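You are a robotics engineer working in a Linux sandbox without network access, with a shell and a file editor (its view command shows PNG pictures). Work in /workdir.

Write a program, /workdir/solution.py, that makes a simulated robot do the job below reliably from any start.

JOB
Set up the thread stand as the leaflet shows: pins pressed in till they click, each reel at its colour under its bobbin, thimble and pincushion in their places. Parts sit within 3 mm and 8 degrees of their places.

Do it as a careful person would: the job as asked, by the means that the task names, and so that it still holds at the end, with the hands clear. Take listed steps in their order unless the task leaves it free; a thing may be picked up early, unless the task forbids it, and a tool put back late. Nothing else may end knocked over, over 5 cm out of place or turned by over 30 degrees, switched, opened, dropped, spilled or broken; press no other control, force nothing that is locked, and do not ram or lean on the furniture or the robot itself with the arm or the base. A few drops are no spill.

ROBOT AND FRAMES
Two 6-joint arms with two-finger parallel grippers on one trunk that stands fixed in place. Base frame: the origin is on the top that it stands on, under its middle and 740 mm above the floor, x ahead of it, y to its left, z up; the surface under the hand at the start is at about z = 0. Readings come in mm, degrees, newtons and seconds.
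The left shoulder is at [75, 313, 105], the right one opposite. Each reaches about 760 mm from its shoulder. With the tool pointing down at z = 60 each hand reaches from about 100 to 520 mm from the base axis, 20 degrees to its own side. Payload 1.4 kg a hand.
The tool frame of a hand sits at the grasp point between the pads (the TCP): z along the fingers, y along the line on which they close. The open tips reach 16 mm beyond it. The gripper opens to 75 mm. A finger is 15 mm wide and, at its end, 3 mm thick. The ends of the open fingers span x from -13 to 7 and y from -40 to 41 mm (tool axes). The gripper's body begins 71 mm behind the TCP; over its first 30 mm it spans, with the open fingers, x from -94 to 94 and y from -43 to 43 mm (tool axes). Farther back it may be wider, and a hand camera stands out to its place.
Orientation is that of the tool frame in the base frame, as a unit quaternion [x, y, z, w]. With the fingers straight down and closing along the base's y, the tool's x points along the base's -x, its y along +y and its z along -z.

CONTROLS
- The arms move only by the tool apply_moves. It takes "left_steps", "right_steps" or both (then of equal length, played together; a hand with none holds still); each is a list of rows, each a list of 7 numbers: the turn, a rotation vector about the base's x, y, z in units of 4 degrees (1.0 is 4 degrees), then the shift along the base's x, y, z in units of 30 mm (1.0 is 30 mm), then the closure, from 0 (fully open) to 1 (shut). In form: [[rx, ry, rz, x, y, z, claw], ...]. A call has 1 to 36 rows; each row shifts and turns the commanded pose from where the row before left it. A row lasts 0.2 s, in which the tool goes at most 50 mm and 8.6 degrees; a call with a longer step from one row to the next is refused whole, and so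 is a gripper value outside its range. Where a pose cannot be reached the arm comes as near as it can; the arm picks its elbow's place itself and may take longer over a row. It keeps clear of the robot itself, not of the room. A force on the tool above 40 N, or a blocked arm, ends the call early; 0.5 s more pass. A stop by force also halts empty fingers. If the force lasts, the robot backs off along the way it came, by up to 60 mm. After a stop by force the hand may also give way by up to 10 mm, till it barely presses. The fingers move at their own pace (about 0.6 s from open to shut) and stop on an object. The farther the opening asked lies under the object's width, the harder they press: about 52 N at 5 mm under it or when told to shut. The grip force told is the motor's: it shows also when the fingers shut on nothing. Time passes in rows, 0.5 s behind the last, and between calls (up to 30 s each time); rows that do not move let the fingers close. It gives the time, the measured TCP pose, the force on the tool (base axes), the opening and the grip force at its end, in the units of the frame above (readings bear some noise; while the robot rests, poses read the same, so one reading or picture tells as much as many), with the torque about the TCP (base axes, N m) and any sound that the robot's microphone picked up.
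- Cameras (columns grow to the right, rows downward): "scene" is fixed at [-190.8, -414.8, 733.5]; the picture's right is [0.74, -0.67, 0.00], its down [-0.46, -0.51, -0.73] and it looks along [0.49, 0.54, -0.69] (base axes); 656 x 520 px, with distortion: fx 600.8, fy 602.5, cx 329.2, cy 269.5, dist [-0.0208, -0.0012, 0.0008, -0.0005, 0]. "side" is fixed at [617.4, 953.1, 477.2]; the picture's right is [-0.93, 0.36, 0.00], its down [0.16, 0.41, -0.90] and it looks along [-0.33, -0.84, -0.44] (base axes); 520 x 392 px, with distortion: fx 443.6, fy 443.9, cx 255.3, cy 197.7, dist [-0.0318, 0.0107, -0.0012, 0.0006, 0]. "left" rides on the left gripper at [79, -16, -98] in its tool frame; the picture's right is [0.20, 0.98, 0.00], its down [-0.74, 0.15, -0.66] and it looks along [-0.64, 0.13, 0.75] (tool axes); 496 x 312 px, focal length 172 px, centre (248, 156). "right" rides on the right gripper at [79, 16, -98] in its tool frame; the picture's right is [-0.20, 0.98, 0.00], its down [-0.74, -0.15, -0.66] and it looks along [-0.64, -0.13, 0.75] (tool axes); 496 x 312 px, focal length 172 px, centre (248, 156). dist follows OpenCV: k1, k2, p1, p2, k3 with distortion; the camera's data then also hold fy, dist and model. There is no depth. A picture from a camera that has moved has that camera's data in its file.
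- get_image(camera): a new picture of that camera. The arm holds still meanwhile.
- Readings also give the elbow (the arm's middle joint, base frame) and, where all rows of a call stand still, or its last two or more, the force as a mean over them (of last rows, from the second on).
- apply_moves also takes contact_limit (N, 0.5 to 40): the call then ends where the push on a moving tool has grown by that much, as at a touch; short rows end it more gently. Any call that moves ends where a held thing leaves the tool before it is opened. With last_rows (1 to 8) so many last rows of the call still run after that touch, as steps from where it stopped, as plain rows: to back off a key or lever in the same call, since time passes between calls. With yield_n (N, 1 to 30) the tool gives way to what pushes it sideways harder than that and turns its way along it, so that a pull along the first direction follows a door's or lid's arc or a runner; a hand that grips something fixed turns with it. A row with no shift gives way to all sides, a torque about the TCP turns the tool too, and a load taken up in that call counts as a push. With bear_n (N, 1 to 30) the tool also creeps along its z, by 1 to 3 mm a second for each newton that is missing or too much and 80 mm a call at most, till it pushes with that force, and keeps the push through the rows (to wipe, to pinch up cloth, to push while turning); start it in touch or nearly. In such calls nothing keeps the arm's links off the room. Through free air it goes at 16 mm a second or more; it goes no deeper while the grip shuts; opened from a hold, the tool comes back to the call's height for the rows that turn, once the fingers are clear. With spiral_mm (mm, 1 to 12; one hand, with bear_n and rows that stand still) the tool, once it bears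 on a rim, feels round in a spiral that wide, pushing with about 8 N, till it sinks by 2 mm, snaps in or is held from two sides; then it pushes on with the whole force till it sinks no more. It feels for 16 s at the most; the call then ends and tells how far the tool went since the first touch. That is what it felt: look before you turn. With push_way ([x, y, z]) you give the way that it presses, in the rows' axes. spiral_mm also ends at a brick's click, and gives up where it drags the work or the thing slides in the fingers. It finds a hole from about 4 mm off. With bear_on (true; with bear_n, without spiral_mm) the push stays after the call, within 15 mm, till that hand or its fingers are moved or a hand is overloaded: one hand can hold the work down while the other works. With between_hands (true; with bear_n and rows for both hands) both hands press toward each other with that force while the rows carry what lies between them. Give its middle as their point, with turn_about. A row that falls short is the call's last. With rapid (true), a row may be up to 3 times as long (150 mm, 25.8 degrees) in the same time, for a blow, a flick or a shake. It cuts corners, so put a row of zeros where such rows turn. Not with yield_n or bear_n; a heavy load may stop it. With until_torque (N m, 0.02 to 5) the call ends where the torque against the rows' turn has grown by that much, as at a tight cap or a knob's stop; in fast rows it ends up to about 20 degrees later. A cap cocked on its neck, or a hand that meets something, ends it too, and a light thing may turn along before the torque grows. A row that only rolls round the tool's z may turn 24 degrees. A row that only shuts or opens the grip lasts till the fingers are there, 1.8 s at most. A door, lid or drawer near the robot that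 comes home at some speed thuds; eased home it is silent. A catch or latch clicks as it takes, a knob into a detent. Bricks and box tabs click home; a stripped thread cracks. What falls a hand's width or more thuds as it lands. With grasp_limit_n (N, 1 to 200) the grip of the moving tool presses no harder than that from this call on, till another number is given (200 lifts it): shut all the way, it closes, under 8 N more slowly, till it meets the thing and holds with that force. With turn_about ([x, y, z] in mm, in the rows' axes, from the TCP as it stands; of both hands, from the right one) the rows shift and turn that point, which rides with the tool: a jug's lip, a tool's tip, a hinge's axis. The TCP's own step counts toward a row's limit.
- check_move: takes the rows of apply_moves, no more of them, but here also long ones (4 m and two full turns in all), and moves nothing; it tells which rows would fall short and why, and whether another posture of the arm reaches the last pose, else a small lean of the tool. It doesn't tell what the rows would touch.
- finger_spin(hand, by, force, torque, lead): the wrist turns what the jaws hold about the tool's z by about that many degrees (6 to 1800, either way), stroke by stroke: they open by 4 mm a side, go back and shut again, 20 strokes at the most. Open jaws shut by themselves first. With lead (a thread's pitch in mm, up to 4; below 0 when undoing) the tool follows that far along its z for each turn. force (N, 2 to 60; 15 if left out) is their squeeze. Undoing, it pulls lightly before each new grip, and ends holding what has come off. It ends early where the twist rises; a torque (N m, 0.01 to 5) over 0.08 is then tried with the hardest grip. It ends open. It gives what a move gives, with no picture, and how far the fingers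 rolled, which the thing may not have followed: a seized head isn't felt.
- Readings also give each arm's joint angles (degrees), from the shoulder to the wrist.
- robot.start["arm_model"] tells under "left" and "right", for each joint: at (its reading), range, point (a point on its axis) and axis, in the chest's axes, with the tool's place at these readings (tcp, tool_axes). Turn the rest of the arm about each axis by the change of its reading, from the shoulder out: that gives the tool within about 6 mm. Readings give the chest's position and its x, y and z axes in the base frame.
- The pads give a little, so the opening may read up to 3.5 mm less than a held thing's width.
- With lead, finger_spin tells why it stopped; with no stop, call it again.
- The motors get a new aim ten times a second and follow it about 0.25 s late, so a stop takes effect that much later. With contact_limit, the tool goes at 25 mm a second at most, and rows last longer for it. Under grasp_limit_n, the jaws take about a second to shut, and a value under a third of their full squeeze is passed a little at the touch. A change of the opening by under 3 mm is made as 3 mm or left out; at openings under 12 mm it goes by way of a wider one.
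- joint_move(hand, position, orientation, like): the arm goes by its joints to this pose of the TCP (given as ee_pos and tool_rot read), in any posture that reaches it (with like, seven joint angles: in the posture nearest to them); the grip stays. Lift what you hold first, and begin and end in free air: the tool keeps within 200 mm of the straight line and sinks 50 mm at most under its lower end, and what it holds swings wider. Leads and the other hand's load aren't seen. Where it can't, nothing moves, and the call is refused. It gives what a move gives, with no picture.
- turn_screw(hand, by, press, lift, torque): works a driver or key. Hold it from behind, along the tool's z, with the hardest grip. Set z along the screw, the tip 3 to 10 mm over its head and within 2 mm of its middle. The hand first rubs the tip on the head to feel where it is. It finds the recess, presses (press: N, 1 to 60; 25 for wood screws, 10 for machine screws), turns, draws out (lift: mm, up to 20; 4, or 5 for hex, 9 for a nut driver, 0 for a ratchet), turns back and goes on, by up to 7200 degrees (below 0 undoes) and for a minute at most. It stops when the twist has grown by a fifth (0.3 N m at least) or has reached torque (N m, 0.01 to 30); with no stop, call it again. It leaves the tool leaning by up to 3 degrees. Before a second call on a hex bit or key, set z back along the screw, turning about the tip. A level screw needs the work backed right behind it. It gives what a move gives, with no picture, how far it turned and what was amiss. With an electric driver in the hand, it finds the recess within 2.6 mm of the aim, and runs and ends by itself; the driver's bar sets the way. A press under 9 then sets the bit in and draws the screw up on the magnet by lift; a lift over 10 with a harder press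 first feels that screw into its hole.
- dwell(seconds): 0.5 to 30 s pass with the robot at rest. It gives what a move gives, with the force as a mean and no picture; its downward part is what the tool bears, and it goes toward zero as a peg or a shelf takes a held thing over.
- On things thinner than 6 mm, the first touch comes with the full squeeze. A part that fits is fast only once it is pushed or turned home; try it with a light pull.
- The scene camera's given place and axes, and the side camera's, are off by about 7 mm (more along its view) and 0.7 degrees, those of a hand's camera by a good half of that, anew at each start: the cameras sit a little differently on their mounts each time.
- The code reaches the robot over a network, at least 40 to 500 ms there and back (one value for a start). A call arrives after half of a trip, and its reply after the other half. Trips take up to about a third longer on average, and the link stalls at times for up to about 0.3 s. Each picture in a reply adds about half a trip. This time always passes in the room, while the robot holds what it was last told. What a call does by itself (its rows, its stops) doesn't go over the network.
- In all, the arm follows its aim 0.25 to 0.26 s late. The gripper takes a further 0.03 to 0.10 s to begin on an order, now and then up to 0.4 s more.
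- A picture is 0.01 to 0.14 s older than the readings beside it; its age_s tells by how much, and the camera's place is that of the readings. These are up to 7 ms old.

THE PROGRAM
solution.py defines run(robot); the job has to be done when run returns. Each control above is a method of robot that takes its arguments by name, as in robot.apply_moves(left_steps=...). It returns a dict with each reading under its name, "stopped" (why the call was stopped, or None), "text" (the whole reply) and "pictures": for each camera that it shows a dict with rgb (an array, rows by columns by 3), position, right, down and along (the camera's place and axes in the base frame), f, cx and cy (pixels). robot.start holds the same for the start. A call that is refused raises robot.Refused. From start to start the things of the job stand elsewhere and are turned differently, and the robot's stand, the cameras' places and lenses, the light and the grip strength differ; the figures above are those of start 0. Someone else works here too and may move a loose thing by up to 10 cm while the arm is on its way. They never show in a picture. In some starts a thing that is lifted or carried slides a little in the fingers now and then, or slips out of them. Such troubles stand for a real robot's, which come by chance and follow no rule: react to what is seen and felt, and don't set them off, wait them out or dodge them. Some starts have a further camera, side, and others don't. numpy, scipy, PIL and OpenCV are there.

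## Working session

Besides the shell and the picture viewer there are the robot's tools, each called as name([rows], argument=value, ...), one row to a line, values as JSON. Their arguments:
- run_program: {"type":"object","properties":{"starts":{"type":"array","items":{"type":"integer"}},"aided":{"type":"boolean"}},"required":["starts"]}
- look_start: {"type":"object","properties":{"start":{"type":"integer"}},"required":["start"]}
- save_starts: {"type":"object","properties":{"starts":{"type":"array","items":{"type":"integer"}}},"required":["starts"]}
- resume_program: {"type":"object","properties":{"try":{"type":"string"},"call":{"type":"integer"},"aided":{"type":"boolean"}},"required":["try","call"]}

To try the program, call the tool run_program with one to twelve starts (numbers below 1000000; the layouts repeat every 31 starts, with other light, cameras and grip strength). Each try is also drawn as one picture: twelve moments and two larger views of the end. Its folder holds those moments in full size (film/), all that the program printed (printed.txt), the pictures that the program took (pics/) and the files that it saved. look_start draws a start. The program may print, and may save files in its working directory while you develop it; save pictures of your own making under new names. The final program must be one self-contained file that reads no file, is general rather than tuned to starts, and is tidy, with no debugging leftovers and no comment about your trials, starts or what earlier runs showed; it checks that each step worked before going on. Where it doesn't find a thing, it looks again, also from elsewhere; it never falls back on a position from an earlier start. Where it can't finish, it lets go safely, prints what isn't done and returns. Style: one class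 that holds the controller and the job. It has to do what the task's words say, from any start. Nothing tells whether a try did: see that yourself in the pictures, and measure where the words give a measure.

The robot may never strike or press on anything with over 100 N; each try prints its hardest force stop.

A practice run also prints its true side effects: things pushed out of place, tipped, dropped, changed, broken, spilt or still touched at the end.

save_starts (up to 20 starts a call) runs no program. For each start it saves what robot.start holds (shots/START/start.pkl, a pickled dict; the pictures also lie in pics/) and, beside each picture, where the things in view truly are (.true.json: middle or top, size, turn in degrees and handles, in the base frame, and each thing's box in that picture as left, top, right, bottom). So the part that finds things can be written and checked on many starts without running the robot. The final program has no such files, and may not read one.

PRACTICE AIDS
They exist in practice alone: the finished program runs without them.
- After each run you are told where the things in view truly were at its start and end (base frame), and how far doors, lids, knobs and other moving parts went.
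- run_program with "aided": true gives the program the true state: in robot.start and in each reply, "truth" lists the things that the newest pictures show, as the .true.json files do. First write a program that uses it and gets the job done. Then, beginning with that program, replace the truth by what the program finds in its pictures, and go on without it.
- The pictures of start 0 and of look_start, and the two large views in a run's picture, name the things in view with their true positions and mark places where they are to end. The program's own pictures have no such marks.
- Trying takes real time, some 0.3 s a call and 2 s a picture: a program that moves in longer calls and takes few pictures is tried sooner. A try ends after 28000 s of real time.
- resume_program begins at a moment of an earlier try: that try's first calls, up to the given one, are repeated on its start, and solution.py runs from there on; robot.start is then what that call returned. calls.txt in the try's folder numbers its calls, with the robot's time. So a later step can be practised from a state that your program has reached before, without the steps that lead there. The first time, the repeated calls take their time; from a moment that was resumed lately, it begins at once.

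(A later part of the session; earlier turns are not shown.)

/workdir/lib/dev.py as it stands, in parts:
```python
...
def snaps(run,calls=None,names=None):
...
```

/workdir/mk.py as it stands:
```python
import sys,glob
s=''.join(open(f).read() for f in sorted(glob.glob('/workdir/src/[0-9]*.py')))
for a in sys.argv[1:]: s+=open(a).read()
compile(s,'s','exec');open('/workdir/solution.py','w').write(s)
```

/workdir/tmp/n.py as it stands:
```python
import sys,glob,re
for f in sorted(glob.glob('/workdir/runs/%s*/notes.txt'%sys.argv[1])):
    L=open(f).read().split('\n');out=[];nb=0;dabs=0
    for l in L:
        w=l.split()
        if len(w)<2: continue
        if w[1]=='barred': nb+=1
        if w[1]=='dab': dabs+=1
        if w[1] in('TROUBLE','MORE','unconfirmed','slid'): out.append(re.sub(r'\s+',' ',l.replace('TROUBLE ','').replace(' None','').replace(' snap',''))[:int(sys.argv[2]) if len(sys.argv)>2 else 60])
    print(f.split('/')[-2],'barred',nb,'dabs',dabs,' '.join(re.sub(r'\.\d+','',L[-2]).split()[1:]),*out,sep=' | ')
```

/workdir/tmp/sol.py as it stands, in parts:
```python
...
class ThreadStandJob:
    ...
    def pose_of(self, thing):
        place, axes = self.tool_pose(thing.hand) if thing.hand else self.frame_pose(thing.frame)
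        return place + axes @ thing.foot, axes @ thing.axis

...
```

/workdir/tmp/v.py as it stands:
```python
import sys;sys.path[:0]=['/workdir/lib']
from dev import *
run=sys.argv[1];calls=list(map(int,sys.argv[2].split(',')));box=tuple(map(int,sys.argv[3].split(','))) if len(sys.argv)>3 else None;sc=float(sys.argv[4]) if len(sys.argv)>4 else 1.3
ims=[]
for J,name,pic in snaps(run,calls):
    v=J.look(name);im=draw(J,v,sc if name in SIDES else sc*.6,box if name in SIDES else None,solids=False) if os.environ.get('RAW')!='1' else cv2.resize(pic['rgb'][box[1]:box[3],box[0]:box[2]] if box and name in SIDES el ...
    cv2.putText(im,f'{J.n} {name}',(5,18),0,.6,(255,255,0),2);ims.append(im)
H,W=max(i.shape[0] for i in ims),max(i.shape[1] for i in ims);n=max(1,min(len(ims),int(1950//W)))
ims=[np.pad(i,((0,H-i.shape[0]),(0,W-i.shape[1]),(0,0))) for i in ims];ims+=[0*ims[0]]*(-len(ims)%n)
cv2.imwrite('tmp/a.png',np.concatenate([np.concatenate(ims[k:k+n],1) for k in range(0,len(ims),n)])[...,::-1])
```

View /workdir/runs/035_start25/pics/000_scene.png

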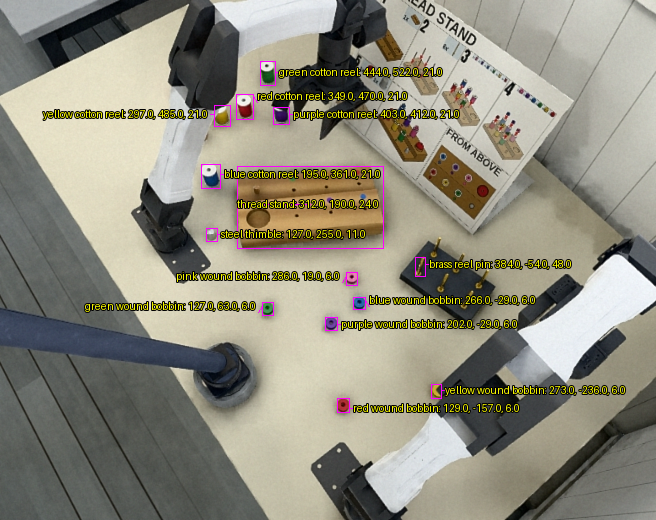

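```bash
cd /workdir && cat runs/026_start87/printed.txt | head; cut -c1-190 runs/026_start87/notes.txt | tail -30; cat lib/dev.py | head -50
```

```text
the thimble [128. 252.   0.] tries 4 held False the fingers do not get to it
#237 barred right 22 25 (row 23: the arm would meet the other arm; short by 5.0 mm and 1.0 degrees; anot
#238 barred right 30 33 (row 31: the arm would meet the robot's body; short by 7.0 mm and 1.0 degrees; n
#239 barred right 22 27 (row 23: the arm would meet the other arm; short by 9.0 mm and 0.0 degrees; no c
#240 barred right 24 32 (row 25: the arm would meet the other arm; short by 3.0 mm and 0.0 degrees; anot
#241 barred right 27 32 (row 28: the arm would meet the robot's body; short by 10.0 mm and 0.0 degrees; 
#242 barred right 26 30 (row 27: the arm would meet the robot's body; short by 13.0 mm and 0.0 degrees; 
#243 barred right 22 25 (row 23: the arm would meet the other arm; short by 4.0 mm and 0.0 degrees; anot
#244 barred right 22 32 (row 23: the arm would meet the other arm; short by 8.0 mm and 0.0 degrees; no c
#245 barred right 18 34 (row 19: the arm would meet the other arm; short by 12.0 mm and 4.0 degrees; no 
#246 barred right 22 33 (row 23: the arm would meet the other arm; short by 12.0 mm and 0.0 degrees; no 
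#247 barred right 18 30 (row 19: the arm would meet the other arm; short by 20.0 mm and 5.0 degrees; no 
#248 barred right 22 34 (row 23: the arm would meet the other arm; short by 22.0 mm and 3.0 degrees; no 
#249 barred right 26 31 (row 27: the arm would meet the other arm; short by 10.0 mm and 0.0 degrees; no 
#250 barred right 28 32 (row 29: the arm would meet the robot's body; short by 7.0 mm and 0.0 degrees; n
#251 barred right 20 25 (row 21: the arm would meet the other arm; short by 3.0 mm and 0.0 degrees; anot
#252 barred right 26 36 (row 27: the arm would meet the other arm; short by 11.0 mm and 2.0 degrees; no 
#253 barred right 11 27 (row 12: the arm would meet the robot's body; short by 4.0 mm and 7.0 degrees; n
#254 barred right 19 32 (row 20: the arm would meet the other arm; short by 4.0 mm and 6.0 degrees; no c
#255 barred right 20 34 (row 21: the arm would meet the other arm; short by 26.0 mm and 6.0 degrees; no 
#256 barred right 21 25 (row 22: the arm would meet the other arm; short by 7.0 mm and 0.0 degrees; anot
#257 barred right 30 33 (row 31: the arm would meet the robot's body; short by 4.0 mm and 1.0 degrees; a
#258 barred right 22 27 (row 23: the arm would meet the other arm; short by 9.0 mm and 0.0 degrees; no c
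#259 barred right 22 30 (row 23: the arm would meet the other arm; short by 2.0 mm and 3.0 degrees; no c
#260 barred right 27 32 (row 28: the arm would meet the robot's body; short by 10.0 mm and 0.0 degrees; 
#261 barred right 22 27 (row 23: the arm would meet the robot's body; short by 3.0 mm and 0.0 degrees; n
#263 plan the thimble 12.21 right [ 0.02  0.61 -0.79] [-0.02 -0.45  1.  ] 32 [130.05 252.56   0.  ] [0. 0. 1.]
#266 take 23.00 0 [-0.71  0.96 -1.87]
#268 take 0 0 [ -0.59   7.99 -13.32]
#268 TROUBLE the fingers do not get to it None 
#271 real 383.15 cpu 229.71 MB 219
import sys,glob,pickle,json,time,os
sys.path[:0]=['/workdir/lib','/workdir/tmp']
def source(): return ''.join(open(f).read() for f in sorted(glob.glob('/workdir/src/[0-9]*.py')))
if not os.path.exists('/workdir/tmp/sol.py') or open('/workdir/tmp/sol.py').read()!=source(): open('/workdir/tmp/sol%d'%os.getpid(),'w').write(source());os.replace('/workdir/tmp/sol%d'%os.getpid(),'/workdir/tmp/sol.py')
from sol import *
from cam import show
from tr import truth
np.set_printoptions(precision=2,suppress=True,linewidth=170)
def poly(im,px,s,col,o=(0,0)):
    px=px[np.isfinite(px[:,0])]
    if len(px)>2: cv2.polylines(im,[np.round(cv2.convexHull(((px-o+.5)*s-.5).astype(np.float32))*16).astype(np.int32)],True,col,1,cv2.LINE_AA,4)
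def draw(J,v,s=1,box=None,solids=True):
    im=np.clip(v.image,0,255).astype(np.uint8);m=v.arms.copy()
    for f in v.fingers.values(): m|=f
    o=np.array(box[:2] if box else (0,0))
    if box: im=im[box[1]:box[3],box[0]:box[2]];m=m[box[1]:box[3],box[0]:box[2]]
    im=cv2.resize(im,None,fx=s,fy=s,interpolation=cv2.INTER_CUBIC);m=cv2.resize(m,im.shape[1::-1],interpolation=cv2.INTER_NEAREST)
    cv2.drawContours(im,cv2.findContours(m,cv2.RETR_LIST,cv2.CHAIN_APPROX_NONE)[0],-1,(255,128,0),1)
    if solids:
      for ow,so in zip(*J.solids(J.parts)): poly(im,project(v,prism_corners(so)),s,(0,200,255),o)
    for t in J.things:
        if t.frame.known or t.hand:
            seen=any(t is u for u in getattr(v,'seen',[]))
            for _,_,px in J.outline(v,t,*J.pose_of(t)): poly(im,px,s,(0,255,0) if seen else (255,0,255) if t.hand else (255,0,0),o)
    return im
def tname(t): return {'reel':f'{t.colour} cotton reel','bobbin':f'{t.colour} wound bobbin','pincushion':'red pincushion','thimble':'steel thimble'}.get(t.kind)
def rundir(n): return '/workdir/runs/'+(n if 'start' in n else n.replace('_','_start'))
def snaps(run,calls=None,names=None):
    d=rundir(run)
    files=sorted([f for f in glob.glob(d+'/pics/*.png') if not os.path.basename(f).startswith('000_')],key=lambda f:int(os.path.basename(f).split('_')[0]))
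    gi=[int(l.split()[0]) for l in open(d+'/calls.txt') if 'get_image' in l];fmap=dict(zip(gi[::-1],files[::-1]))
    with open(d+'/snaps.pkl','rb') as f:
        while True:
            try: n,name,pic,st,tr=pickle.load(f)
            except Exception: return
            if calls is not None and n not in calls or names and name not in names: continue
            fn=fmap.get(n,'') if n else f'{d}/pics/000_{name}.png'
            if not os.path.exists(fn): continue
            pic['rgb']=cv2.imread(fn)[...,::-1].copy()
            J=ThreadStandJob.__new__(ThreadStandJob);J.__dict__=st;J.n=n;J.truth=tr
            J.robot=Record(get_image=lambda camera,p=pic:{'pictures':{camera:p}},n=n)
            yield J,name,pic
def logof(run): return pickle.load(open(rundir(run)+'/log.pkl','rb'))
```

```bash
cd /workdir && python mk.py src/dev.py
```

```text
(no output)
```

run_program(starts=[118,149,180], aided=true)

```text
start 118: the program ran to its end; ended at 2372 s after 1533 calls; force stops 0; side effects: none; picture: runs/036_start118/film.png
truly, at the start (base frame, mm): thread stand middle [312.0, 190.0, 24.0], turned 150.0 degrees; red cotton reel middle [349.0, 470.0, 21.0], turned -118.0 degrees; red wound bobbin middle [129.0, -157.0, 6.0], turned -20.0 degrees; yellow cotton reel middle [297.0, 485.0, 21.0], turned -99.0 degrees; yellow wound bobbin middle [273.0, -236.0, 6.0], turned -85.0 degrees; green cotton reel middle [444.0, 522.0, 21.0], turned 96.0 degrees; green wound bobbin middle [127.0, 63.0, 6.0], turned -71.0 degrees; blue cotton reel middle [195.0, 361.0, 21.0], turned -172.0 degrees; blue wound bobbin middle [266.0, -29.0, 6.0], turned 37.0 degrees; purple cotton reel middle [403.0, 412.0, 21.0], turned -131.0 degrees; purple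 wound bobbin middle [202.0, -29.0, 6.0], turned -160.0 degrees; pink cotton reel middle [274.0, 609.0, 21.0], turned -6.0 degrees; pink wound bobbin middle [286.0, 19.0, 6.0], turned -134.0 degrees; steel thimble middle [127.0, 255.0, 11.0], turned -95.0 degrees; red pincushion middle [234.0, 480.0, 19.0], turned -56.0 degrees; brass reel pin middle [384.0, -54.0, 48.0], turned -77.0 degrees
truly, at the end (base frame, mm): thread stand middle [312.0, 190.0, 24.0], turned 150.0 degrees; red cotton reel middle [420.0, 167.0, 47.0], turned -129.0 degrees; red wound bobbin middle [419.0, 167.0, 74.0], turned 72.0 degrees; yellow cotton reel middle [364.0, 199.0, 47.0], turned -115.0 degrees; yellow wound bobbin middle [364.0, 199.0, 74.0], turned -71.0 degrees; green cotton reel middle [308.0, 232.0, 47.0], turned 88.0 degrees; green wound bobbin middle [307.0, 232.0, 74.0], turned -14.0 degrees; blue cotton reel middle [382.0, 101.0, 71.0], turned 97.0 degrees; blue wound bobbin middle [383.0, 102.0, 98.0], turned 67.0 degrees; purple cotton reel middle [328.0, 135.0, 71.0], turned 176.0 degrees; purple wound bobbin middle [327.0, 135.0, 98.0], turned -130.0 degrees; pink cotton reel middle [271.0, 168.0, 71.0], turned 125.0 degrees; pink wound bobbin middle [270.0, 168.0, 98.0], turned -119.0 degrees; steel thimble middle [127.0, 255.0, 11.0], turned -95.0 degrees; red pincushion middle [210.0, 208.0, 57.0], turned -132.0 degrees; brass reel pin middle [270.0, 168.0, 74.0], turned -33.0 degrees
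Not done: the thimble: no hand can take it

start 149: the program ran to its end; ended at 1798 s after 1038 calls; force stops 0; side effects: none; picture: runs/036_start149/film.png
truly, at the start (base frame, mm): thread stand middle [312.0, 190.0, 24.0], turned 150.0 degrees; red cotton reel middle [349.0, 470.0, 21.0], turned -118.0 degrees; red wound bobbin middle [129.0, -157.0, 6.0], turned -20.0 degrees; yellow cotton reel middle [297.0, 485.0, 21.0], turned -99.0 degrees; yellow wound bobbin middle [273.0, -236.0, 6.0], turned -85.0 degrees; green cotton reel middle [444.0, 522.0, 21.0], turned 96.0 degrees; green wound bobbin middle [127.0, 63.0, 6.0], turned -71.0 degrees; blue cotton reel middle [195.0, 361.0, 21.0], turned -172.0 degrees; blue wound bobbin middle [266.0, -29.0, 6.0], turned 37.0 degrees; purple cotton reel middle [403.0, 412.0, 21.0], turned -131.0 degrees; purple wound bobbin middle [202.0, -29.0, 6.0], turned -160.0 degrees; pink cotton reel middle [274.0, 609.0, 21.0], turned -6.0 degrees; pink wound bobbin middle [286.0, 19.0, 6.0], turned -134.0 degrees; steel thimble middle [127.0, 255.0, 11.0], turned -95.0 degrees; red pincushion middle [234.0, 480.0, 19.0], turned -56.0 degrees; brass reel pin middle [384.0, -54.0, 48.0], turned -77.0 degrees
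truly, at the end (base frame, mm): thread stand middle [312.0, 190.0, 24.0], turned 150.0 degrees; red cotton reel middle [420.0, 167.0, 47.0], turned -125.0 degrees; red wound bobbin middle [419.0, 166.0, 74.0], turned 84.0 degrees; yellow cotton reel middle [364.0, 198.0, 47.0], turned -115.0 degrees; yellow wound bobbin middle [448.0, -239.0, 6.0], turned -86.0 degrees; green cotton reel middle [308.0, 232.0, 47.0], turned 82.0 degrees; green wound bobbin middle [307.0, 232.0, 74.0], turned -2.0 degrees; blue cotton reel middle [382.0, 102.0, 71.0], turned 96.0 degrees; blue wound bobbin middle [382.0, 102.0, 98.0], turned 63.0 degrees; purple cotton reel middle [326.0, 135.0, 71.0], turned 177.0 degrees; purple wound bobbin middle [326.0, 135.0, 98.0], turned -123.0 degrees; pink cotton reel middle [271.0, 168.0, 71.0], turned -109.0 degrees; pink wound bobbin middle [271.0, 168.0, 98.0], turned -118.0 degrees; steel thimble middle [249.0, 271.0, 35.0], turned -44.0 degrees; red pincushion middle [211.0, 207.0, 57.0], turned -138.0 degrees; brass reel pin middle [420.0, 166.0, 50.0], turned -54.0 degrees
Not done: yellow bobbin: it did not get to its seat

start 180: the program ran to its end; ended at 2972 s after 1698 calls; force stops 0; side effects: none; picture: runs/036_start180/film.png
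truly, at the start (base frame, mm): thread stand middle [312.0, 190.0, 24.0], turned 150.0 degrees; red cotton reel middle [349.0, 470.0, 21.0], turned -118.0 degrees; red wound bobbin middle [129.0, -157.0, 6.0], turned -20.0 degrees; yellow cotton reel middle [297.0, 485.0, 21.0], turned -99.0 degrees; yellow wound bobbin middle [273.0, -236.0, 6.0], turned -85.0 degrees; green cotton reel middle [444.0, 522.0, 21.0], turned 96.0 degrees; green wound bobbin middle [127.0, 63.0, 6.0], turned -71.0 degrees; blue cotton reel middle [195.0, 361.0, 21.0], turned -172.0 degrees; blue wound bobbin middle [266.0, -29.0, 6.0], turned 37.0 degrees; purple cotton reel middle [403.0, 412.0, 21.0], turned -131.0 degrees; purple wound bobbin middle [202.0, -29.0, 6.0], turned -160.0 degrees; pink cotton reel middle [274.0, 609.0, 21.0], turned -6.0 degrees; pink wound bobbin middle [286.0, 19.0, 6.0], turned -134.0 degrees; steel thimble middle [127.0, 255.0, 11.0], turned -95.0 degrees; red pincushion middle [234.0, 480.0, 19.0], turned -56.0 degrees; brass reel pin middle [384.0, -54.0, 48.0], turned -77.0 degrees
truly, at the end (base frame, mm): thread stand middle [312.0, 190.0, 24.0], turned 150.0 degrees; red cotton reel middle [420.0, 166.0, 47.0], turned -130.0 degrees; red wound bobbin middle [419.0, 166.0, 74.0], turned 85.0 degrees; yellow cotton reel middle [364.0, 198.0, 47.0], turned -115.0 degrees; yellow wound bobbin middle [146.0, 110.0, 6.0], turned 134.0 degrees; green cotton reel middle [308.0, 231.0, 47.0], turned 82.0 degrees; green wound bobbin middle [307.0, 231.0, 74.0], turned -11.0 degrees; blue cotton reel middle [382.0, 103.0, 71.0], turned 96.0 degrees; blue wound bobbin middle [381.0, 103.0, 98.0], turned 69.0 degrees; purple cotton reel middle [327.0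, 135.0, 71.0], turned 177.0 degrees; purple wound bobbin middle [326.0, 136.0, 98.0], turned -121.0 degrees; pink cotton reel middle [271.0, 167.0, 71.0], turned -106.0 degrees; pink wound bobbin middle [271.0, 168.0, 98.0], turned -117.0 degrees; steel thimble middle [127.0, 255.0, 11.0], turned -95.0 degrees; red pincushion middle [211.0, 207.0, 57.0], turned -139.0 degrees; brass reel pin middle [364.0, 199.0, 50.0], turned -37.0 degrees
Not done: yellow bobbin: it did not get to its seat
Not done: the thimble: no hand can take it
```

```bash
cd /workdir; python tmp/n.py 036 50; grep -n "yellow bobbin\|stance" runs/036_start149/notes.txt | awk '/yellow bobbin/{f=1} f' | cut -c1-150 | head -50
```

```text
036_start118 | barred | 582 | dabs | 20 | real 1591 cpu 590 MB 355 | #530 the left arm has met something stopped in row | #822 no hand can take it | #890 no hand can take it | #958 no hand can take it | #1026 no hand can take it | #1094 no hand can take it | #1162 no hand can take it | #1250 no hand can take it | #1305 no hand can take it | #1360 no hand can take it | #1414 no hand can take it | #1468 no hand can take it | #1522 no hand can take it
036_start149 | barred | 19 | dabs | 30 | real 1070 cpu 200 MB 226 | #430 it is not where it was seen | #949 it does not go in
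036_start180 | barred | 231 | dabs | 22 | real 1814 cpu 551 MB 411 | #942 it is not where it was seen | #1144 slid [10. 0. 18.94] [-0.87 0. -0.5 ] [ 3.14  | #1224 the camera does not see past it | #1261 the fingers missed it | #1322 it is not where it was seen | #1469 no hand can take it | #1525 no hand can take it | #1579 no hand can take it | #1633 no hand can take it | #1687 no hand can take it
214:#507 plan yellow bobbin 7.00 right [-0.17 -0.04 -0.98] [1.16 0.31 1.  ] 0 [ 276.11 -239.35    0.  ] [0. 0. 1.]
220:#522 plan yellow bobbin 7.00 right [-0.08 -0.02 -1.  ] [1.16 0.32 1.  ] 0 [ 315.2  -240.61    0.  ] [0. 0. 1.]
226:#536 plan yellow bobbin 7.00 right [-0.08 -0.02 -1.  ] [1.16 0.32 1.  ] 0 [ 355.99 -241.62    0.  ] [0. 0. 1.]
232:#552 plan yellow bobbin 7.00 right [-0.09 -0.01 -1.  ] [1.19 0.15 1.  ] 0 [ 386.7  -241.06    0.  ] [0. 0. 1.]
238:#567 plan yellow bobbin 7.08 right [-0.06 -0.06 -1.  ] [0.85 0.85 1.  ] 0 [ 406.56 -242.79    0.  ] [0. 0. 1.]
244:#584 plan yellow bobbin 7.58 right [ 0.01 -0.09 -1.  ] [-0.15  1.19  1.  ] 0 [ 411.29 -244.13    0.  ] [0. 0. 1.]
255:#611 stance 0.00 [-0.95  0.26 -0.16] [ 0.16 -0.04 -0.99]
276:#645 stance 0.00 [-0.85  0.49 -0.16] [ 0.14 -0.08 -0.99]
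292:#681 stance 0.00 [-0.85  0.49 -0.17] [ 0.15 -0.09 -0.98]
308:#703 stance 0.00 [-0.78  0.6  -0.17] [ 0.13 -0.1  -0.99]
321:#722 plan yellow bobbin 7.60 right [-0.01  0.09 -1.  ] [ 0.15 -1.19  1.  ] 0 [ 414.63 -245.03    0.  ] [0. 0. 1.]
327:#739 plan yellow bobbin 7.68 right [-0.04 -0.08 -1.  ] [0.61 1.04 1.  ] 0 [ 424.92 -241.01    0.  ] [0. 0. 1.]
333:#757 plan yellow bobbin 8.54 right [ 0.3  -0.3  -0.91] [-0.85  0.85  1.  ] 0 [ 425.46 -242.96    0.  ] [0. 0. 1.]
339:#774 plan yellow bobbin 7.59 right [-0.01  0.09 -1.  ] [ 0.15 -1.19  1.  ] 0 [ 436.36 -245.28    0.  ] [0. 0. 1.]
345:#792 plan yellow bobbin 8.30 right [ 0.01 -0.09 -1.  ] [-0.15  1.19  1.  ] 0 [ 435.56 -241.7     0.  ] [0. 0. 1.]
351:#807 plan yellow bobbin 9.04 right [ 0.13  0.32 -0.94] [-0.46 -1.11  1.  ] 0 [ 435.41 -242.41    0.  ] [0. 0. 1.]
380:#860 stance 0.05 [-0.17 -0.62 -0.76] [ 0.2   0.74 -0.64]
417:#950 stance 1.71 [-0.45 -0.45 -0.77] [ 0.54  0.54 -0.64]
418:#950 stance 0.58 [ 0.08 -0.63 -0.77] [-0.1   0.76 -0.64]
426:#981 stance 0.20 [-0.97 -0.13 -0.19] [ 0.19  0.03 -0.98]
442:#1011 stance 4.93 [-0.85  0.49 -0.16] [ 0.14 -0.08 -0.99]
```

```bash
cd /workdir && grep -v barred runs/036_start180/notes.txt | awk '/yellow bobbin/{f=1} f' | grep -v " load \| take \| soft \| pulled \| drag \| centre\| down \| dab " | cut -c1-140 | awk 'NR<14 || NR>38' | head -75;  grep -v barred runs/036_start118/notes.txt | awk '/yellow bobbin/{f=1} f' | cut -c1-140 | head -40
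```

```text
#602 plan yellow bobbin 7.00 right [-0.17 -0.04 -0.98] [1.16 0.31 1.  ] 0 [ 275.38 -240.23    0.  ] [0. 0. 1.]
#616 dragged [ 274.5  -239.94    0.  ] [ 290.08 -242.81    0.  ] 0
#618 plan yellow bobbin 7.20 right [-0.03 -0.08 -1.  ] [0.45 1.11 1.  ] 0 [ 290.08 -242.81    0.  ] [0. 0. 1.]
#630 dragged [ 292.32 -242.31    0.  ] [ 342.16 -251.47    0.  ] 0
#632 plan yellow bobbin 7.00 right [-0.09 -0.01 -1.  ] [1.19 0.15 1.  ] 0 [ 342.16 -251.47    0.  ] [0. 0. 1.]
#648 dragged [ 341.54 -251.24    0.  ] [ 386.18 -250.57    0.  ] 0
#650 plan yellow bobbin 7.00 right [-0.09 -0.01 -1.  ] [1.19 0.15 1.  ] 0 [ 386.18 -250.57    0.  ] [0. 0. 1.]
#662 dragged [ 386.67 -250.15    0.  ] [ 394.41 -250.31    0.  ] 0
#664 plan yellow bobbin 7.21 right [-0.04 -0.08 -1.  ] [0.61 1.04 1.  ] 0 [ 394.41 -250.31    0.  ] [0. 0. 1.]
#677 dragged [ 396.98 -250.72    0.  ] [ 404.72 -251.78    0.  ] 0
#680 plan yellow bobbin 7.58 right [-0.01  0.09 -1.  ] [ 0.15 -1.19  1.  ] 0 [ 404.72 -251.78    0.  ] [0. 0. 1.]
#696 dragged [ 405.22 -251.46    0.  ] [ 422.28 -250.93    0.  ] 0
#703 plan green bobbin 0.00 left [ 0.04 -0.17 -0.98] [0. 0. 1.] 37 [125.8  61.1   0. ] [0. 0. 1.]
#824 seated [-0.13  0.14  0.5 ] [-0.78  0.6  -0.17] 149.76
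#827 placed pink bobbin True 0
#827 confirm pink bobbin False [1.09 0.38 0.  ] 1.27
#832 plan yellow bobbin 7.18 right [-0.04 -0.08 -1.  ] [0.61 1.04 1.  ] 0 [ 422.7  -251.35    0.  ] [0. 0. 1.]
#844 dragged [ 422.72 -251.63    0.  ] [ 422.25 -251.77    0.  ] 0
#847 plan yellow bobbin 7.58 right [-0.01  0.09 -1.  ] [ 0.15 -1.19  1.  ] 0 [ 422.25 -251.77    0.  ] [0. 0. 1.]
#864 dragged [ 422.73 -250.99    0.  ] [ 428.41 -250.24    0.  ] 0
#867 plan yellow bobbin 7.82 right [ 0.04 -0.17 -0.98] [-0.31  1.16  1.  ] 0 [ 428.41 -250.24    0.  ] [0. 0. 1.]
#881 dragged [ 428.32 -250.69    0.  ] [ 440.83 -251.8     0.  ] 0
#884 plan yellow bobbin 7.58 right [-0.01  0.09 -1.  ] [ 0.15 -1.19  1.  ] 0 [ 440.83 -251.8     0.  ] [0. 0. 1.]
#899 dragged [ 440.82 -251.69    0.  ] [ 485.53 -243.95    0.  ] 0
#902 plan yellow bobbin 7.48 right [-0.   -0.09 -1.  ] [0.  1.2 1. ] 0 [ 485.53 -243.95    0.  ] [0. 0. 1.]
#918 dragged [ 485.89 -244.5     0.  ] [ 486.69 -244.62    0.  ] 0
#921 plan yellow bobbin 7.60 right [-0.01  0.09 -1.  ] [ 0.15 -1.19  1.  ] 0 [ 486.69 -244.62    0.  ] [0. 0. 1.]
#934 dragged [ 486.78 -243.67    0.  ] [ 488.01 -243.07    0.  ] 0
#939 plan the thimble 1.20 left [ 0.07 -0.25 -0.97] [0. 0. 1.] 34 [-16.18 333.11   0.  ] [0. 0. 1.]
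#942 TROUBLE it is not where it was seen None snap
#1013 ways 0 0 0 0
#1013 track the thimble [220.29 468.78  23.18] 2 0 [212.47 464.67  10.35] [ 0.55 -0.84  0.  ]
#1074 ways 6.0612335 0 4.5039787 0
#1074 track the thimble [ 486.36 -238.29   20.23] 4 6.0612335 [ 487.56 -242.24    5.64] [-0.77 -0.63  0.1 ]
#1086 ways 2.650796 0 0 0
#1086 track the thimble [ 494.47 -237.93   12.85] 3 2.650796 [ 489.24 -243.55    1.74] [-0.84 -0.54 -0.02]
#1086 ways 5.5868177 0 0 0
#1086 track the thimble [ 491.85 -234.88   12.98] 3 5.5868177 [ 488.11 -242.07    4.09] [-0.95  0.29  0.07]
#1090 plan the thimble 32.01 right [ 0.73 -0.22 -0.64] [0. 0. 1.] 34 [ 498.63 -245.29    9.5 ] [-0.96  0.29  0.  ]
#1112 shut 19.00
#1114 stance inf [-0.77  0.    0.64] [-0.64  0.   -0.77]
#1114 stance inf [-0.77  0.    0.64] [-0.64  0.   -0.77]
#1114 stance inf [-0.77  0.    0.64] [-0.64  0.   -0.77]
#1114 stance inf [-0.77  0.    0.64] [-0.64  0.   -0.77]
#1114 stance inf [-0.77  0.    0.64] [-0.64  0.   -0.77]
#1114 stance inf [-0.77  0.    0.64] [-0.64  0.   -0.77]
#1114 stance inf [-0.77  0.    0.64] [-0.64  0.   -0.77]
#1114 stance inf [-0.77  0.    0.64] [-0.64  0.   -0.77]
#1114 stance inf [-0.77  0.    0.64] [-0.64  0.   -0.77]
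#1114 stance inf [-0.77  0.    0.64] [-0.64  0.   -0.77]
#1114 stance inf [-0.77  0.    0.64] [-0.64  0.   -0.77]
#1114 stance 0.90 [ 0.17 -0.62 -0.77] [-0.2   0.74 -0.64]
#1114 stance 0.72 [-0.08 -0.64 -0.77] [ 0.1   0.76 -0.64]
#1114 stance 0.00 [-0.17 -0.62 -0.77] [ 0.2   0.74 -0.64]
#1114 stance 0.01 [-0.32 -0.56 -0.77] [ 0.38  0.66 -0.64]
#1114 stance 0.40 [-0.32 -0.56 -0.77] [ 0.38  0.66 -0.64]
#1114 stance 1.68 [ 0.39 -0.51 -0.77] [-0.47  0.61 -0.64]
#1114 stance 0.00 [-0.08 -0.64 -0.77] [ 0.1   0.76 -0.64]
#1114 stance 0.00 [-0.39 -0.51 -0.77] [ 0.47  0.61 -0.64]
#1114 stance 0.01 [-0.25 -0.59 -0.77] [ 0.29  0.71 -0.64]
#1114 stance 1.47 [ 0.08 -0.64 -0.77] [-0.1   0.76 -0.64]
#1126 placed the thimble False 1
#1133 plan the thimble 16.68 left [ 0.18  0.47 -0.87] [-0.55 -1.4   1.  ] 28 [207.27  99.17   9.5 ] [-0.36 -0.93  0.  ]
#1142 shut 19.00
#1144 slid [10.    0.   18.94] [-0.87  0.   -0.5 ] [ 3.14 -2.03 31.9 ] [-0.85  0.07 -0.51] 0.3409091 0.5503808
#1144 stance 8.83 [-0.28  0.44 -0.85] [ 0.58 -0.63 -0.51]
#1224 TROUBLE the camera does not see past it None snap
#1224 stance 21.30 [-0.26  0.45 -0.85] [ 0.61 -0.61 -0.51]
#1224 stance inf [-0.52  0.06 -0.85] [ 0.85  0.11 -0.51]
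#1224 stance inf [-0.52  0.06 -0.85] [ 0.85  0.11 -0.51]
#1224 stance inf [-0.52  0.06 -0.85] [ 0.85  0.11 -0.51]
#1224 stance inf [-0.52  0.06 -0.85] [ 0.85  0.11 -0.51]
#1224 stance inf [-0.52  0.06 -0.85] [ 0.85  0.11 -0.51]
#1224 stance inf [-0.52  0.06 -0.85] [ 0.85  0.11 -0.51]
#1224 stance inf [-0.52  0.06 -0.85] [ 0.85  0.11 -0.51]
#611 plan yellow bobbin 6.99 left [-0.35 -0.46 -0.82] [0.37 0.48 1.  ] 35 [ 275.25 -239.59    0.  ] [0. 0. 1.]
#616 take 15.50 0 [ 0.01 -1.52  1.92]
#620 take 0 0 [-1.46 -1.05 -0.37]
#623 take 0 0 [-0.03 -0.26  2.81]
#631 take 0 0 [-0.14  0.37  0.1 ]
#632 shut 19.30
#634 load [ 0.13  0.59 -0.03  0.04  0.09 -0.1 ] 0.6912371
#634 stance 0.77 [-0.31 -0.76  0.57] [-0.22 -0.53 -0.82]
#638 load [ 0.62  0.16 -0.3  -0.02 -0.2  -0.06] 0.73013204
#643 load [ 0.5  -0.35 -0.17  0.1  -0.22 -0.01] 0.75495744
#643 hover [0. 0. 0.] [ 1.32  0.52 26.36] [-0.9   0.33 57.29] 10
#645 load [ 0.65  0.07 -0.14 -0.04 -0.16 -0.06] 0.77740204
#645 hover [0. 0. 0.] [-0.6   0.26 25.76] [ 0.36 -0.12 57.29] 10
#646 dab [ 0.19 -0.37 15.07] [0.2, 0.6, 0.0]
#647 down [-0.21 -0.48  0.81] [0.3, -0.1, 0.0]
#648 load [ 0.78  0.09 -0.12 -0.03 -0.21 -0.07] 0.73129404
#648 centre [ 0.25 -0.4   1.18]
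#648 seated [ 0.25 -0.4   1.18] [-0.32 -0.75  0.57] 149.73
#651 placed yellow bobbin True 0
#651 confirm yellow bobbin False [ 0.43 -0.17  0.  ] 1.34
#655 plan green bobbin 0.00 left [ 0.04 -0.17 -0.98] [0. 0. 1.] 37 [127.81  60.19   0.  ] [0. 0. 1.]
#659 take 15.50 0 [ 0.13 -1.74  1.51]
#661 take 0 0 [-0.25 -0.41 -0.21]
#662 shut 19.00
#664 load [-0.46  0.21 -0.69  0.14 -0.5  -0.08] 0.9910012
#664 stance 0.00 [-0.95  0.26 -0.16] [ 0.15 -0.04 -0.99]
#667 load [-0.35  0.46 -0.64 -0.09 -0.86  0.01] 0.888194
#670 load [-0.28  0.3  -0.82  0.01 -0.62 -0.04] 0.91711164
#670 hover [0. 0. 0.] [-0.4   0.79 25.73] [ 0.22 -0.01 57.3 ] 8
#671 dab [ 0.21  0.8  17.74] [1.5, 0.5, 0.0]
#672 down [-0.2  -0.14  0.81] [0.5, 0.0, 0.3]
#673 load [-0.29  0.12 -0.74 -0.19 -0.52  0.06] 0.7635
#673 centre [ 0.09 -0.1   1.19]
#673 seated [ 0.09 -0.1   1.19] [-0.96  0.25 -0.16] 149.77
#676 placed green bobbin True 0
#676 confirm green bobbin False [-0.36  0.22  0.  ] 1.31
#679 plan blue bobbin 0.00 left [ 0.09 -0.15 -0.98] [0. 0. 1.] 37 [268.05 -31.64   0.  ] [0. 0. 1.]
#682 take 15.50 0 [-0.54 -0.66 -1.29]
#684 take 0 0 [-0.65 -0.22 -1.17]
#685 shut 19.60
```

```bash
cd /workdir && sed -n '/        match, fit = self.measure(view, thing, foot, UP, scale \* max/,/    def search(self/p' src/3_vision.py; cat > tmp/q1.py <<'E'
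import sys;sys.path[:0]=['/workdir/lib']
from dev import *
last=None
for J,name,pic in snaps(sys.argv[1]):
    t=J.thimble;p=J.pose_of(t)[0] if t.frame.known else np.zeros(3)
    key=(tuple((p/8).round()),t.misses>0,t.sightings>0)
    if key!=last: print(J.n,name,p.round(),t.misses,t.sightings)
    last=key
    if J.n>int(sys.argv[2]): break
E
python tmp/q1.py 036_180 1020
```

```text
        match, fit = self.measure(view, thing, foot, UP, scale * max(thing.radius, thing.height / 3) + 2, room)
        if not (fit and match.quality > 0.6 and match.visible > 0.7 and fit.support > 0.5 and abs(fit.amounts[2]) < 2.5):
            return None
        for rival in self.parts:
            if rival is not thing and self.label_of(rival) == self.label_of(thing) != "brass":
                if self.locate(view, rival, foot_of(rival, pixel), UP, scale * rival.height / 2,
                               1 - view.arms.astype(np.float32)).quality > match.quality:
                    return None
        fit.score, fit.axis = match.quality + fit.support, UP
        fit.rest = foot_of(thing, project(view, fit.foot + UP * thing.height / 2))
        return fit

    def unexplained(self, view, thing):
        """One where a thing's colour shows and no other thing should, minus one where it does not show, else zero."""
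        known = view.arms.copy()
        for mask in view.fingers.values():
            known |= mask
        for owner, solid in zip(*self.solids(self.parts)):
            if owner is None or owner is self.leaflet:
                paint(known, project(view, prism_corners(solid)), margin=2)
        flanges = np.zeros_like(known)
        for other in self.parts + self.dots:
            if other is not thing and other.frame.known and not other.hand:
                for label, _, pixels in self.outline(view, other, *self.pose_of(other)):
                    paint(known, pixels, margin=2)
                    paint(flanges, pixels, int(label == "white" and thing.kind == "bobbin"))
        shown = self.class_map(view, "glint" if thing.kind == "thimble" else self.label_of(thing))
        _, blobs, stats, _ = cv2.connectedComponentsWithStats((shown > 0).astype(np.uint8))
        shown = np.minimum(shown, stats[blobs, 4] < 250 * thing.radius + 1000)
        return cv2.dilate(np.where(known, np.maximum(shown, 0) * flanges, shown), np.ones((3, 3)))

    def track_down(self, thing, views):
        """Looks for a fallen thing, however it lies, where several views agree on its colour and shape."""
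        def votes(points):
            sharpness = [view.focal[0] * thing.radius / length(points - view.place) for view in views]
            return np.array([sample(image, project(view, points)) * np.clip(pixels / 2 - 0.3, 0, 1)
                             for view, image, pixels in zip(views, maps, sharpness)])

        room, maps = self.solids([thing]), [self.unexplained(view, thing) for view in views]
        patches = [self.random.permutation(np.argwhere(image > 0))[:3000 // len(views), ::-1] for image in maps]
        points = np.concatenate([at_height(view, pixels, span(2, 110, 2)[:, None])
                                 for view, pixels in zip(views, patches) if len(pixels)] or [np.zeros((1, 1, 3))], 1)
        cast = votes(points)
        scores = np.maximum(cast, 0.6 * cast).sum(0)
        points, scores, best = points[scores > 1.5], scores[scores > 1.5], Record(score=0)
        margins = [25 if owner is self.leaflet else -10 * (owner is self.stand) for owner in room[0]]
        scores[(prism_distance(points[:, None], room[1]) < margins).any(1)] = 0
        for _ in range(8):
            if not scores.any() or best.score > 4.5:
                break
            near = (length(points - points[scores.argmax()]) < 2 * thing.radius) & (scores > 0.75 * scores.max())
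            seed = points[near].mean(0)
            scores[length(points - seed) < 2 * thing.radius + 10] = 0
            poses = []
            for leaning in (0, 1):
                middle, axis, shown = self.resting(thing, seed, votes, room[1], leaning)
                order = np.argsort(-shown / length(middle - np.array([view.place for view in views])))
                witnesses = [views[k] for k in order[:4] if shown[k] > 0]
                ways = [axis, -axis, UP] if leaning or thing.kind == "pin" else turn(2, YAWS[::4]) @ axis
                pose = max((self.agreed(thing, middle, way, witnesses, room) for way in ways), key=lambda p: p.score)
                poses += [self.agreed(thing, pose.middle, way, witnesses, room) for way in (pose.axis, -pose.axis)]
            self.note("ways", *[p.score for p in poses])
            pose = max(poses, key=lambda pose: pose.score)
            self.note("track", thing.name, middle, len(witnesses), pose.score, pose.middle, pose.axis)
            best = max(best, pose, key=lambda pose: pose.score)
        if best.score > 2.3:
            self.leave_loose(thing, *self.settled(thing, best.middle, best.axis), 3)
        return best.score > 2.3

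    def resting(self, thing, seed, votes, solids, leaning):
        """The middle and axis near a seed with which a thing rests on something and gets most votes, and these."""
        solids, axes = solids[prism_distance(seed, solids) < 90], unit(self.random.normal(size=(1500, 3)) * [1, 1, 0.6])
        heights, sides = np.linspace(-0.47, 0.47, 40) * thing.height, self.random.normal(size=(40, 3))
        axes[:150] = UP
        middles = seed + axes * self.random.choice(heights, (len(axes), 1))
        for step in np.geomspace(4, 0.5, 14):
            middles = middles + step * self.random.normal(size=middles.shape)
            axes = unit((axes + step / max(thing.height / 2, 20) * self.random.normal(size=axes.shape)) * [1, 1, leaning])
            lines = middles[:, None] + axes[:, None] * heights[:, None]
            gaps = np.minimum(prism_distance(lines[:, ::3, None], solids).min(-1, initial=90), lines[:, ::3, 2])
            props = gaps.reshape(len(axes), 2, -1).min(-1)
            props = np.where(np.abs(axes[:, 2:]) > 0.98, props.min(1, keepdims=True), props - thing.radius)
            shown = votes(lines + (thing.radius - 2) * unit(np.cross(axes[:, None], sides))).mean(2)
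            best = np.argsort(0.08 * np.maximum(np.abs(props) - 3, 0).sum(1) - shown.sum(0))[:30].repeat(12)
            middles, axes = middles[best], axes[best]
        return middles.mean(0), unit(np.sign(axes @ axes[0]) @ axes), shown[:, best].mean(1)

    def agreed(self, thing, middle, axis, views, room):
        """The pose near a given one that a thing's edges have in several views, and how well they match it."""
        trust, pull, planes, found = np.eye(3) / 400, middle / 400, 0.1 * (np.eye(3) - np.outer(axis, axis)), []
        for view in views:
            reach = 7 * view.focal[0] / length(middle - view.place)
            match, fit = self.measure(view, thing, middle - axis * thing.height / 2, axis, reach, room)
            if fit:
                seen = fit.foot + fit.axis * thing.height / 2
                sight = unit(seen - view.place)
                weight, normal = np.linalg.inv(fit.scatter + np.eye(3) + 9 * np.outer(sight, sight)), np.cross(sight, fit.axis)
                trust, pull, planes = trust + weight, pull + weight @ seen, planes + np.outer(normal, normal)
                collar = self.collar_shown(view, fit.foot, fit.axis) if thing.kind == "pin" else 0
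                found.append((match.quality + fit.support + collar, seen, sight))
        middle, best = np.linalg.solve(trust, pull), np.linalg.eigh(planes)[1][:, 0]
        return Record(middle=middle, axis=best * np.sign(best @ axis),
                      score=sum(worth for worth, seen, sight in found if length(np.cross(sight, seen - middle)) < 5))

    @staticmethod
    def collar_shown(view, foot, axis):
        """How plainly the collar stands out on both sides of a pin, which tells its foot from its tip."""
        sides = np.outer([-4.3, 4.3], unit(np.cross(axis, foot - view.place)))
        colours = sample(view.image, project(view, foot + span(6, 24, 1)[:, None] * axis + sides[:, None]))
        bumps = length(colours[:, 4:-4] - (colours[:, :-8] + colours[:, 8:]) / 2)
        return min(np.sqrt(bumps.prod(0).max()) / 40, 0.8) - 0.3

    def settled(self, thing, middle, axis):
        """The foot and axis of a thing. One that nearly stands or lies flat on something is taken to do so."""
        axis = -axis if thing.kind in ALIKE and axis[2] < 0 else axis
        if standing(axis):
            axis = UP
        elif abs(axis[2]) < 0.15:
            axis = inclined(axis, PIN_SLOPE * (thing.kind == "pin"))
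        foot, solids = middle - axis * thing.height / 2, self.solids(self.pins + [thing])[1]
        gaps = np.r_[0, solids[prism_distance(middle, solids, flat=True) < 2, 7]] - self.floor_under(thing, foot, axis)
        gap = gaps[np.abs(gaps).argmin()]
        return foot + (-5 < gap < 12) * gap * UP, axis

    def search(self, views, pattern, low, high, yaws):
0 scene [0. 0. 0.] 0 0
72 right [127. 255.   0.] 0 0
104 left [126. 255.   0.] 0 1
633 right [126. 254.   0.] 1 10
911 right [-17. 334.   0.] 0 0
942 left [-16. 333.   0.] 1 0
1012 scene [0. 0. 0.] 0 0
```

```bash
cd /workdir && python tmp/v.py 036_180 633,911,942,1074
```

```text
(no output)
```

View /workdir/tmp/a.png

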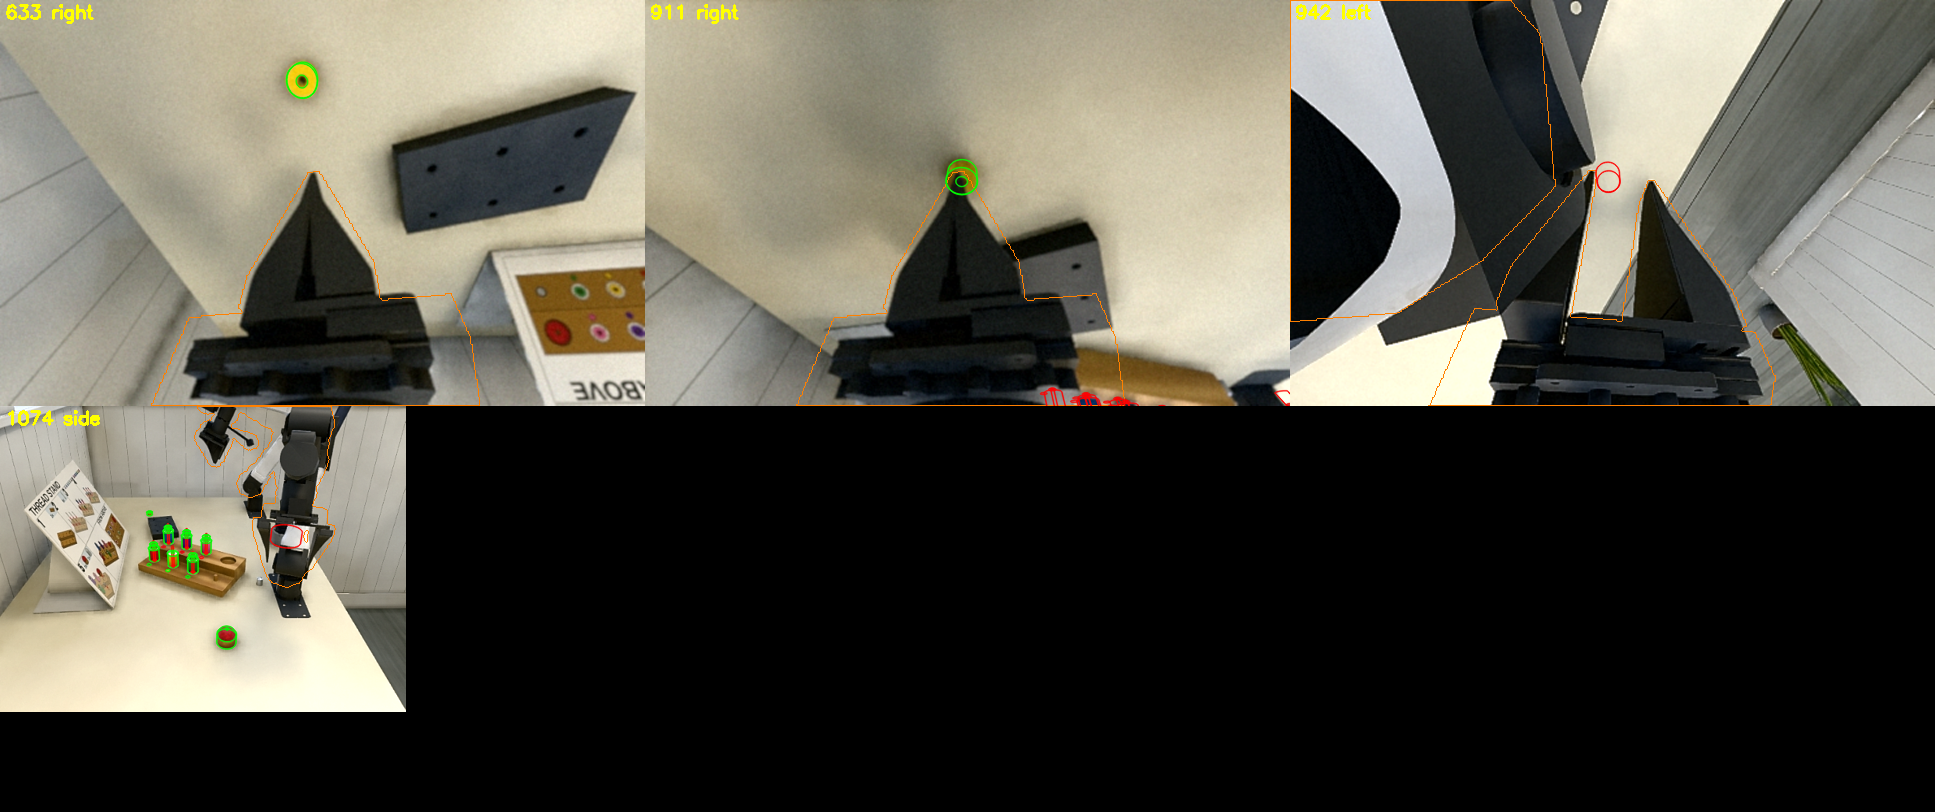

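```bash
cd /workdir && cat > tmp/q1.py <<'E'
import sys;sys.path[:0]=['/workdir/lib']
from dev import *
last=None;prev=None
for J,name,pic in snaps(sys.argv[1]):
    t=J.thimble;p=J.pose_of(t)[0] if t.frame.known else np.zeros(3)
    key=(tuple((p/8).round()),t.misses>0,t.sightings>0)
    if key!=last: print(prev,p.round(),t.misses,t.sightings)
    last=key;prev=(J.n,name)
    if J.n>int(sys.argv[2]): break
E
python tmp/q1.py 036_180 950 | tee tmp/o.txt; python tmp/v.py 036_180 $(tail -3 tmp/o.txt | head -2 | sed 's/(\([0-9]*\),.*/\1/' | paste -sd,) 0,0,496,312 1.9
```

```text
None [0. 0. 0.] 0 0
(69, 'right') [127. 255.   0.] 0 0
(101, 'left') [126. 255.   0.] 0 1
(630, 'right') [126. 254.   0.] 1 10
(907, 'right') [-17. 334.   0.] 0 0
(940, 'left') [-16. 333.   0.] 1 0
```

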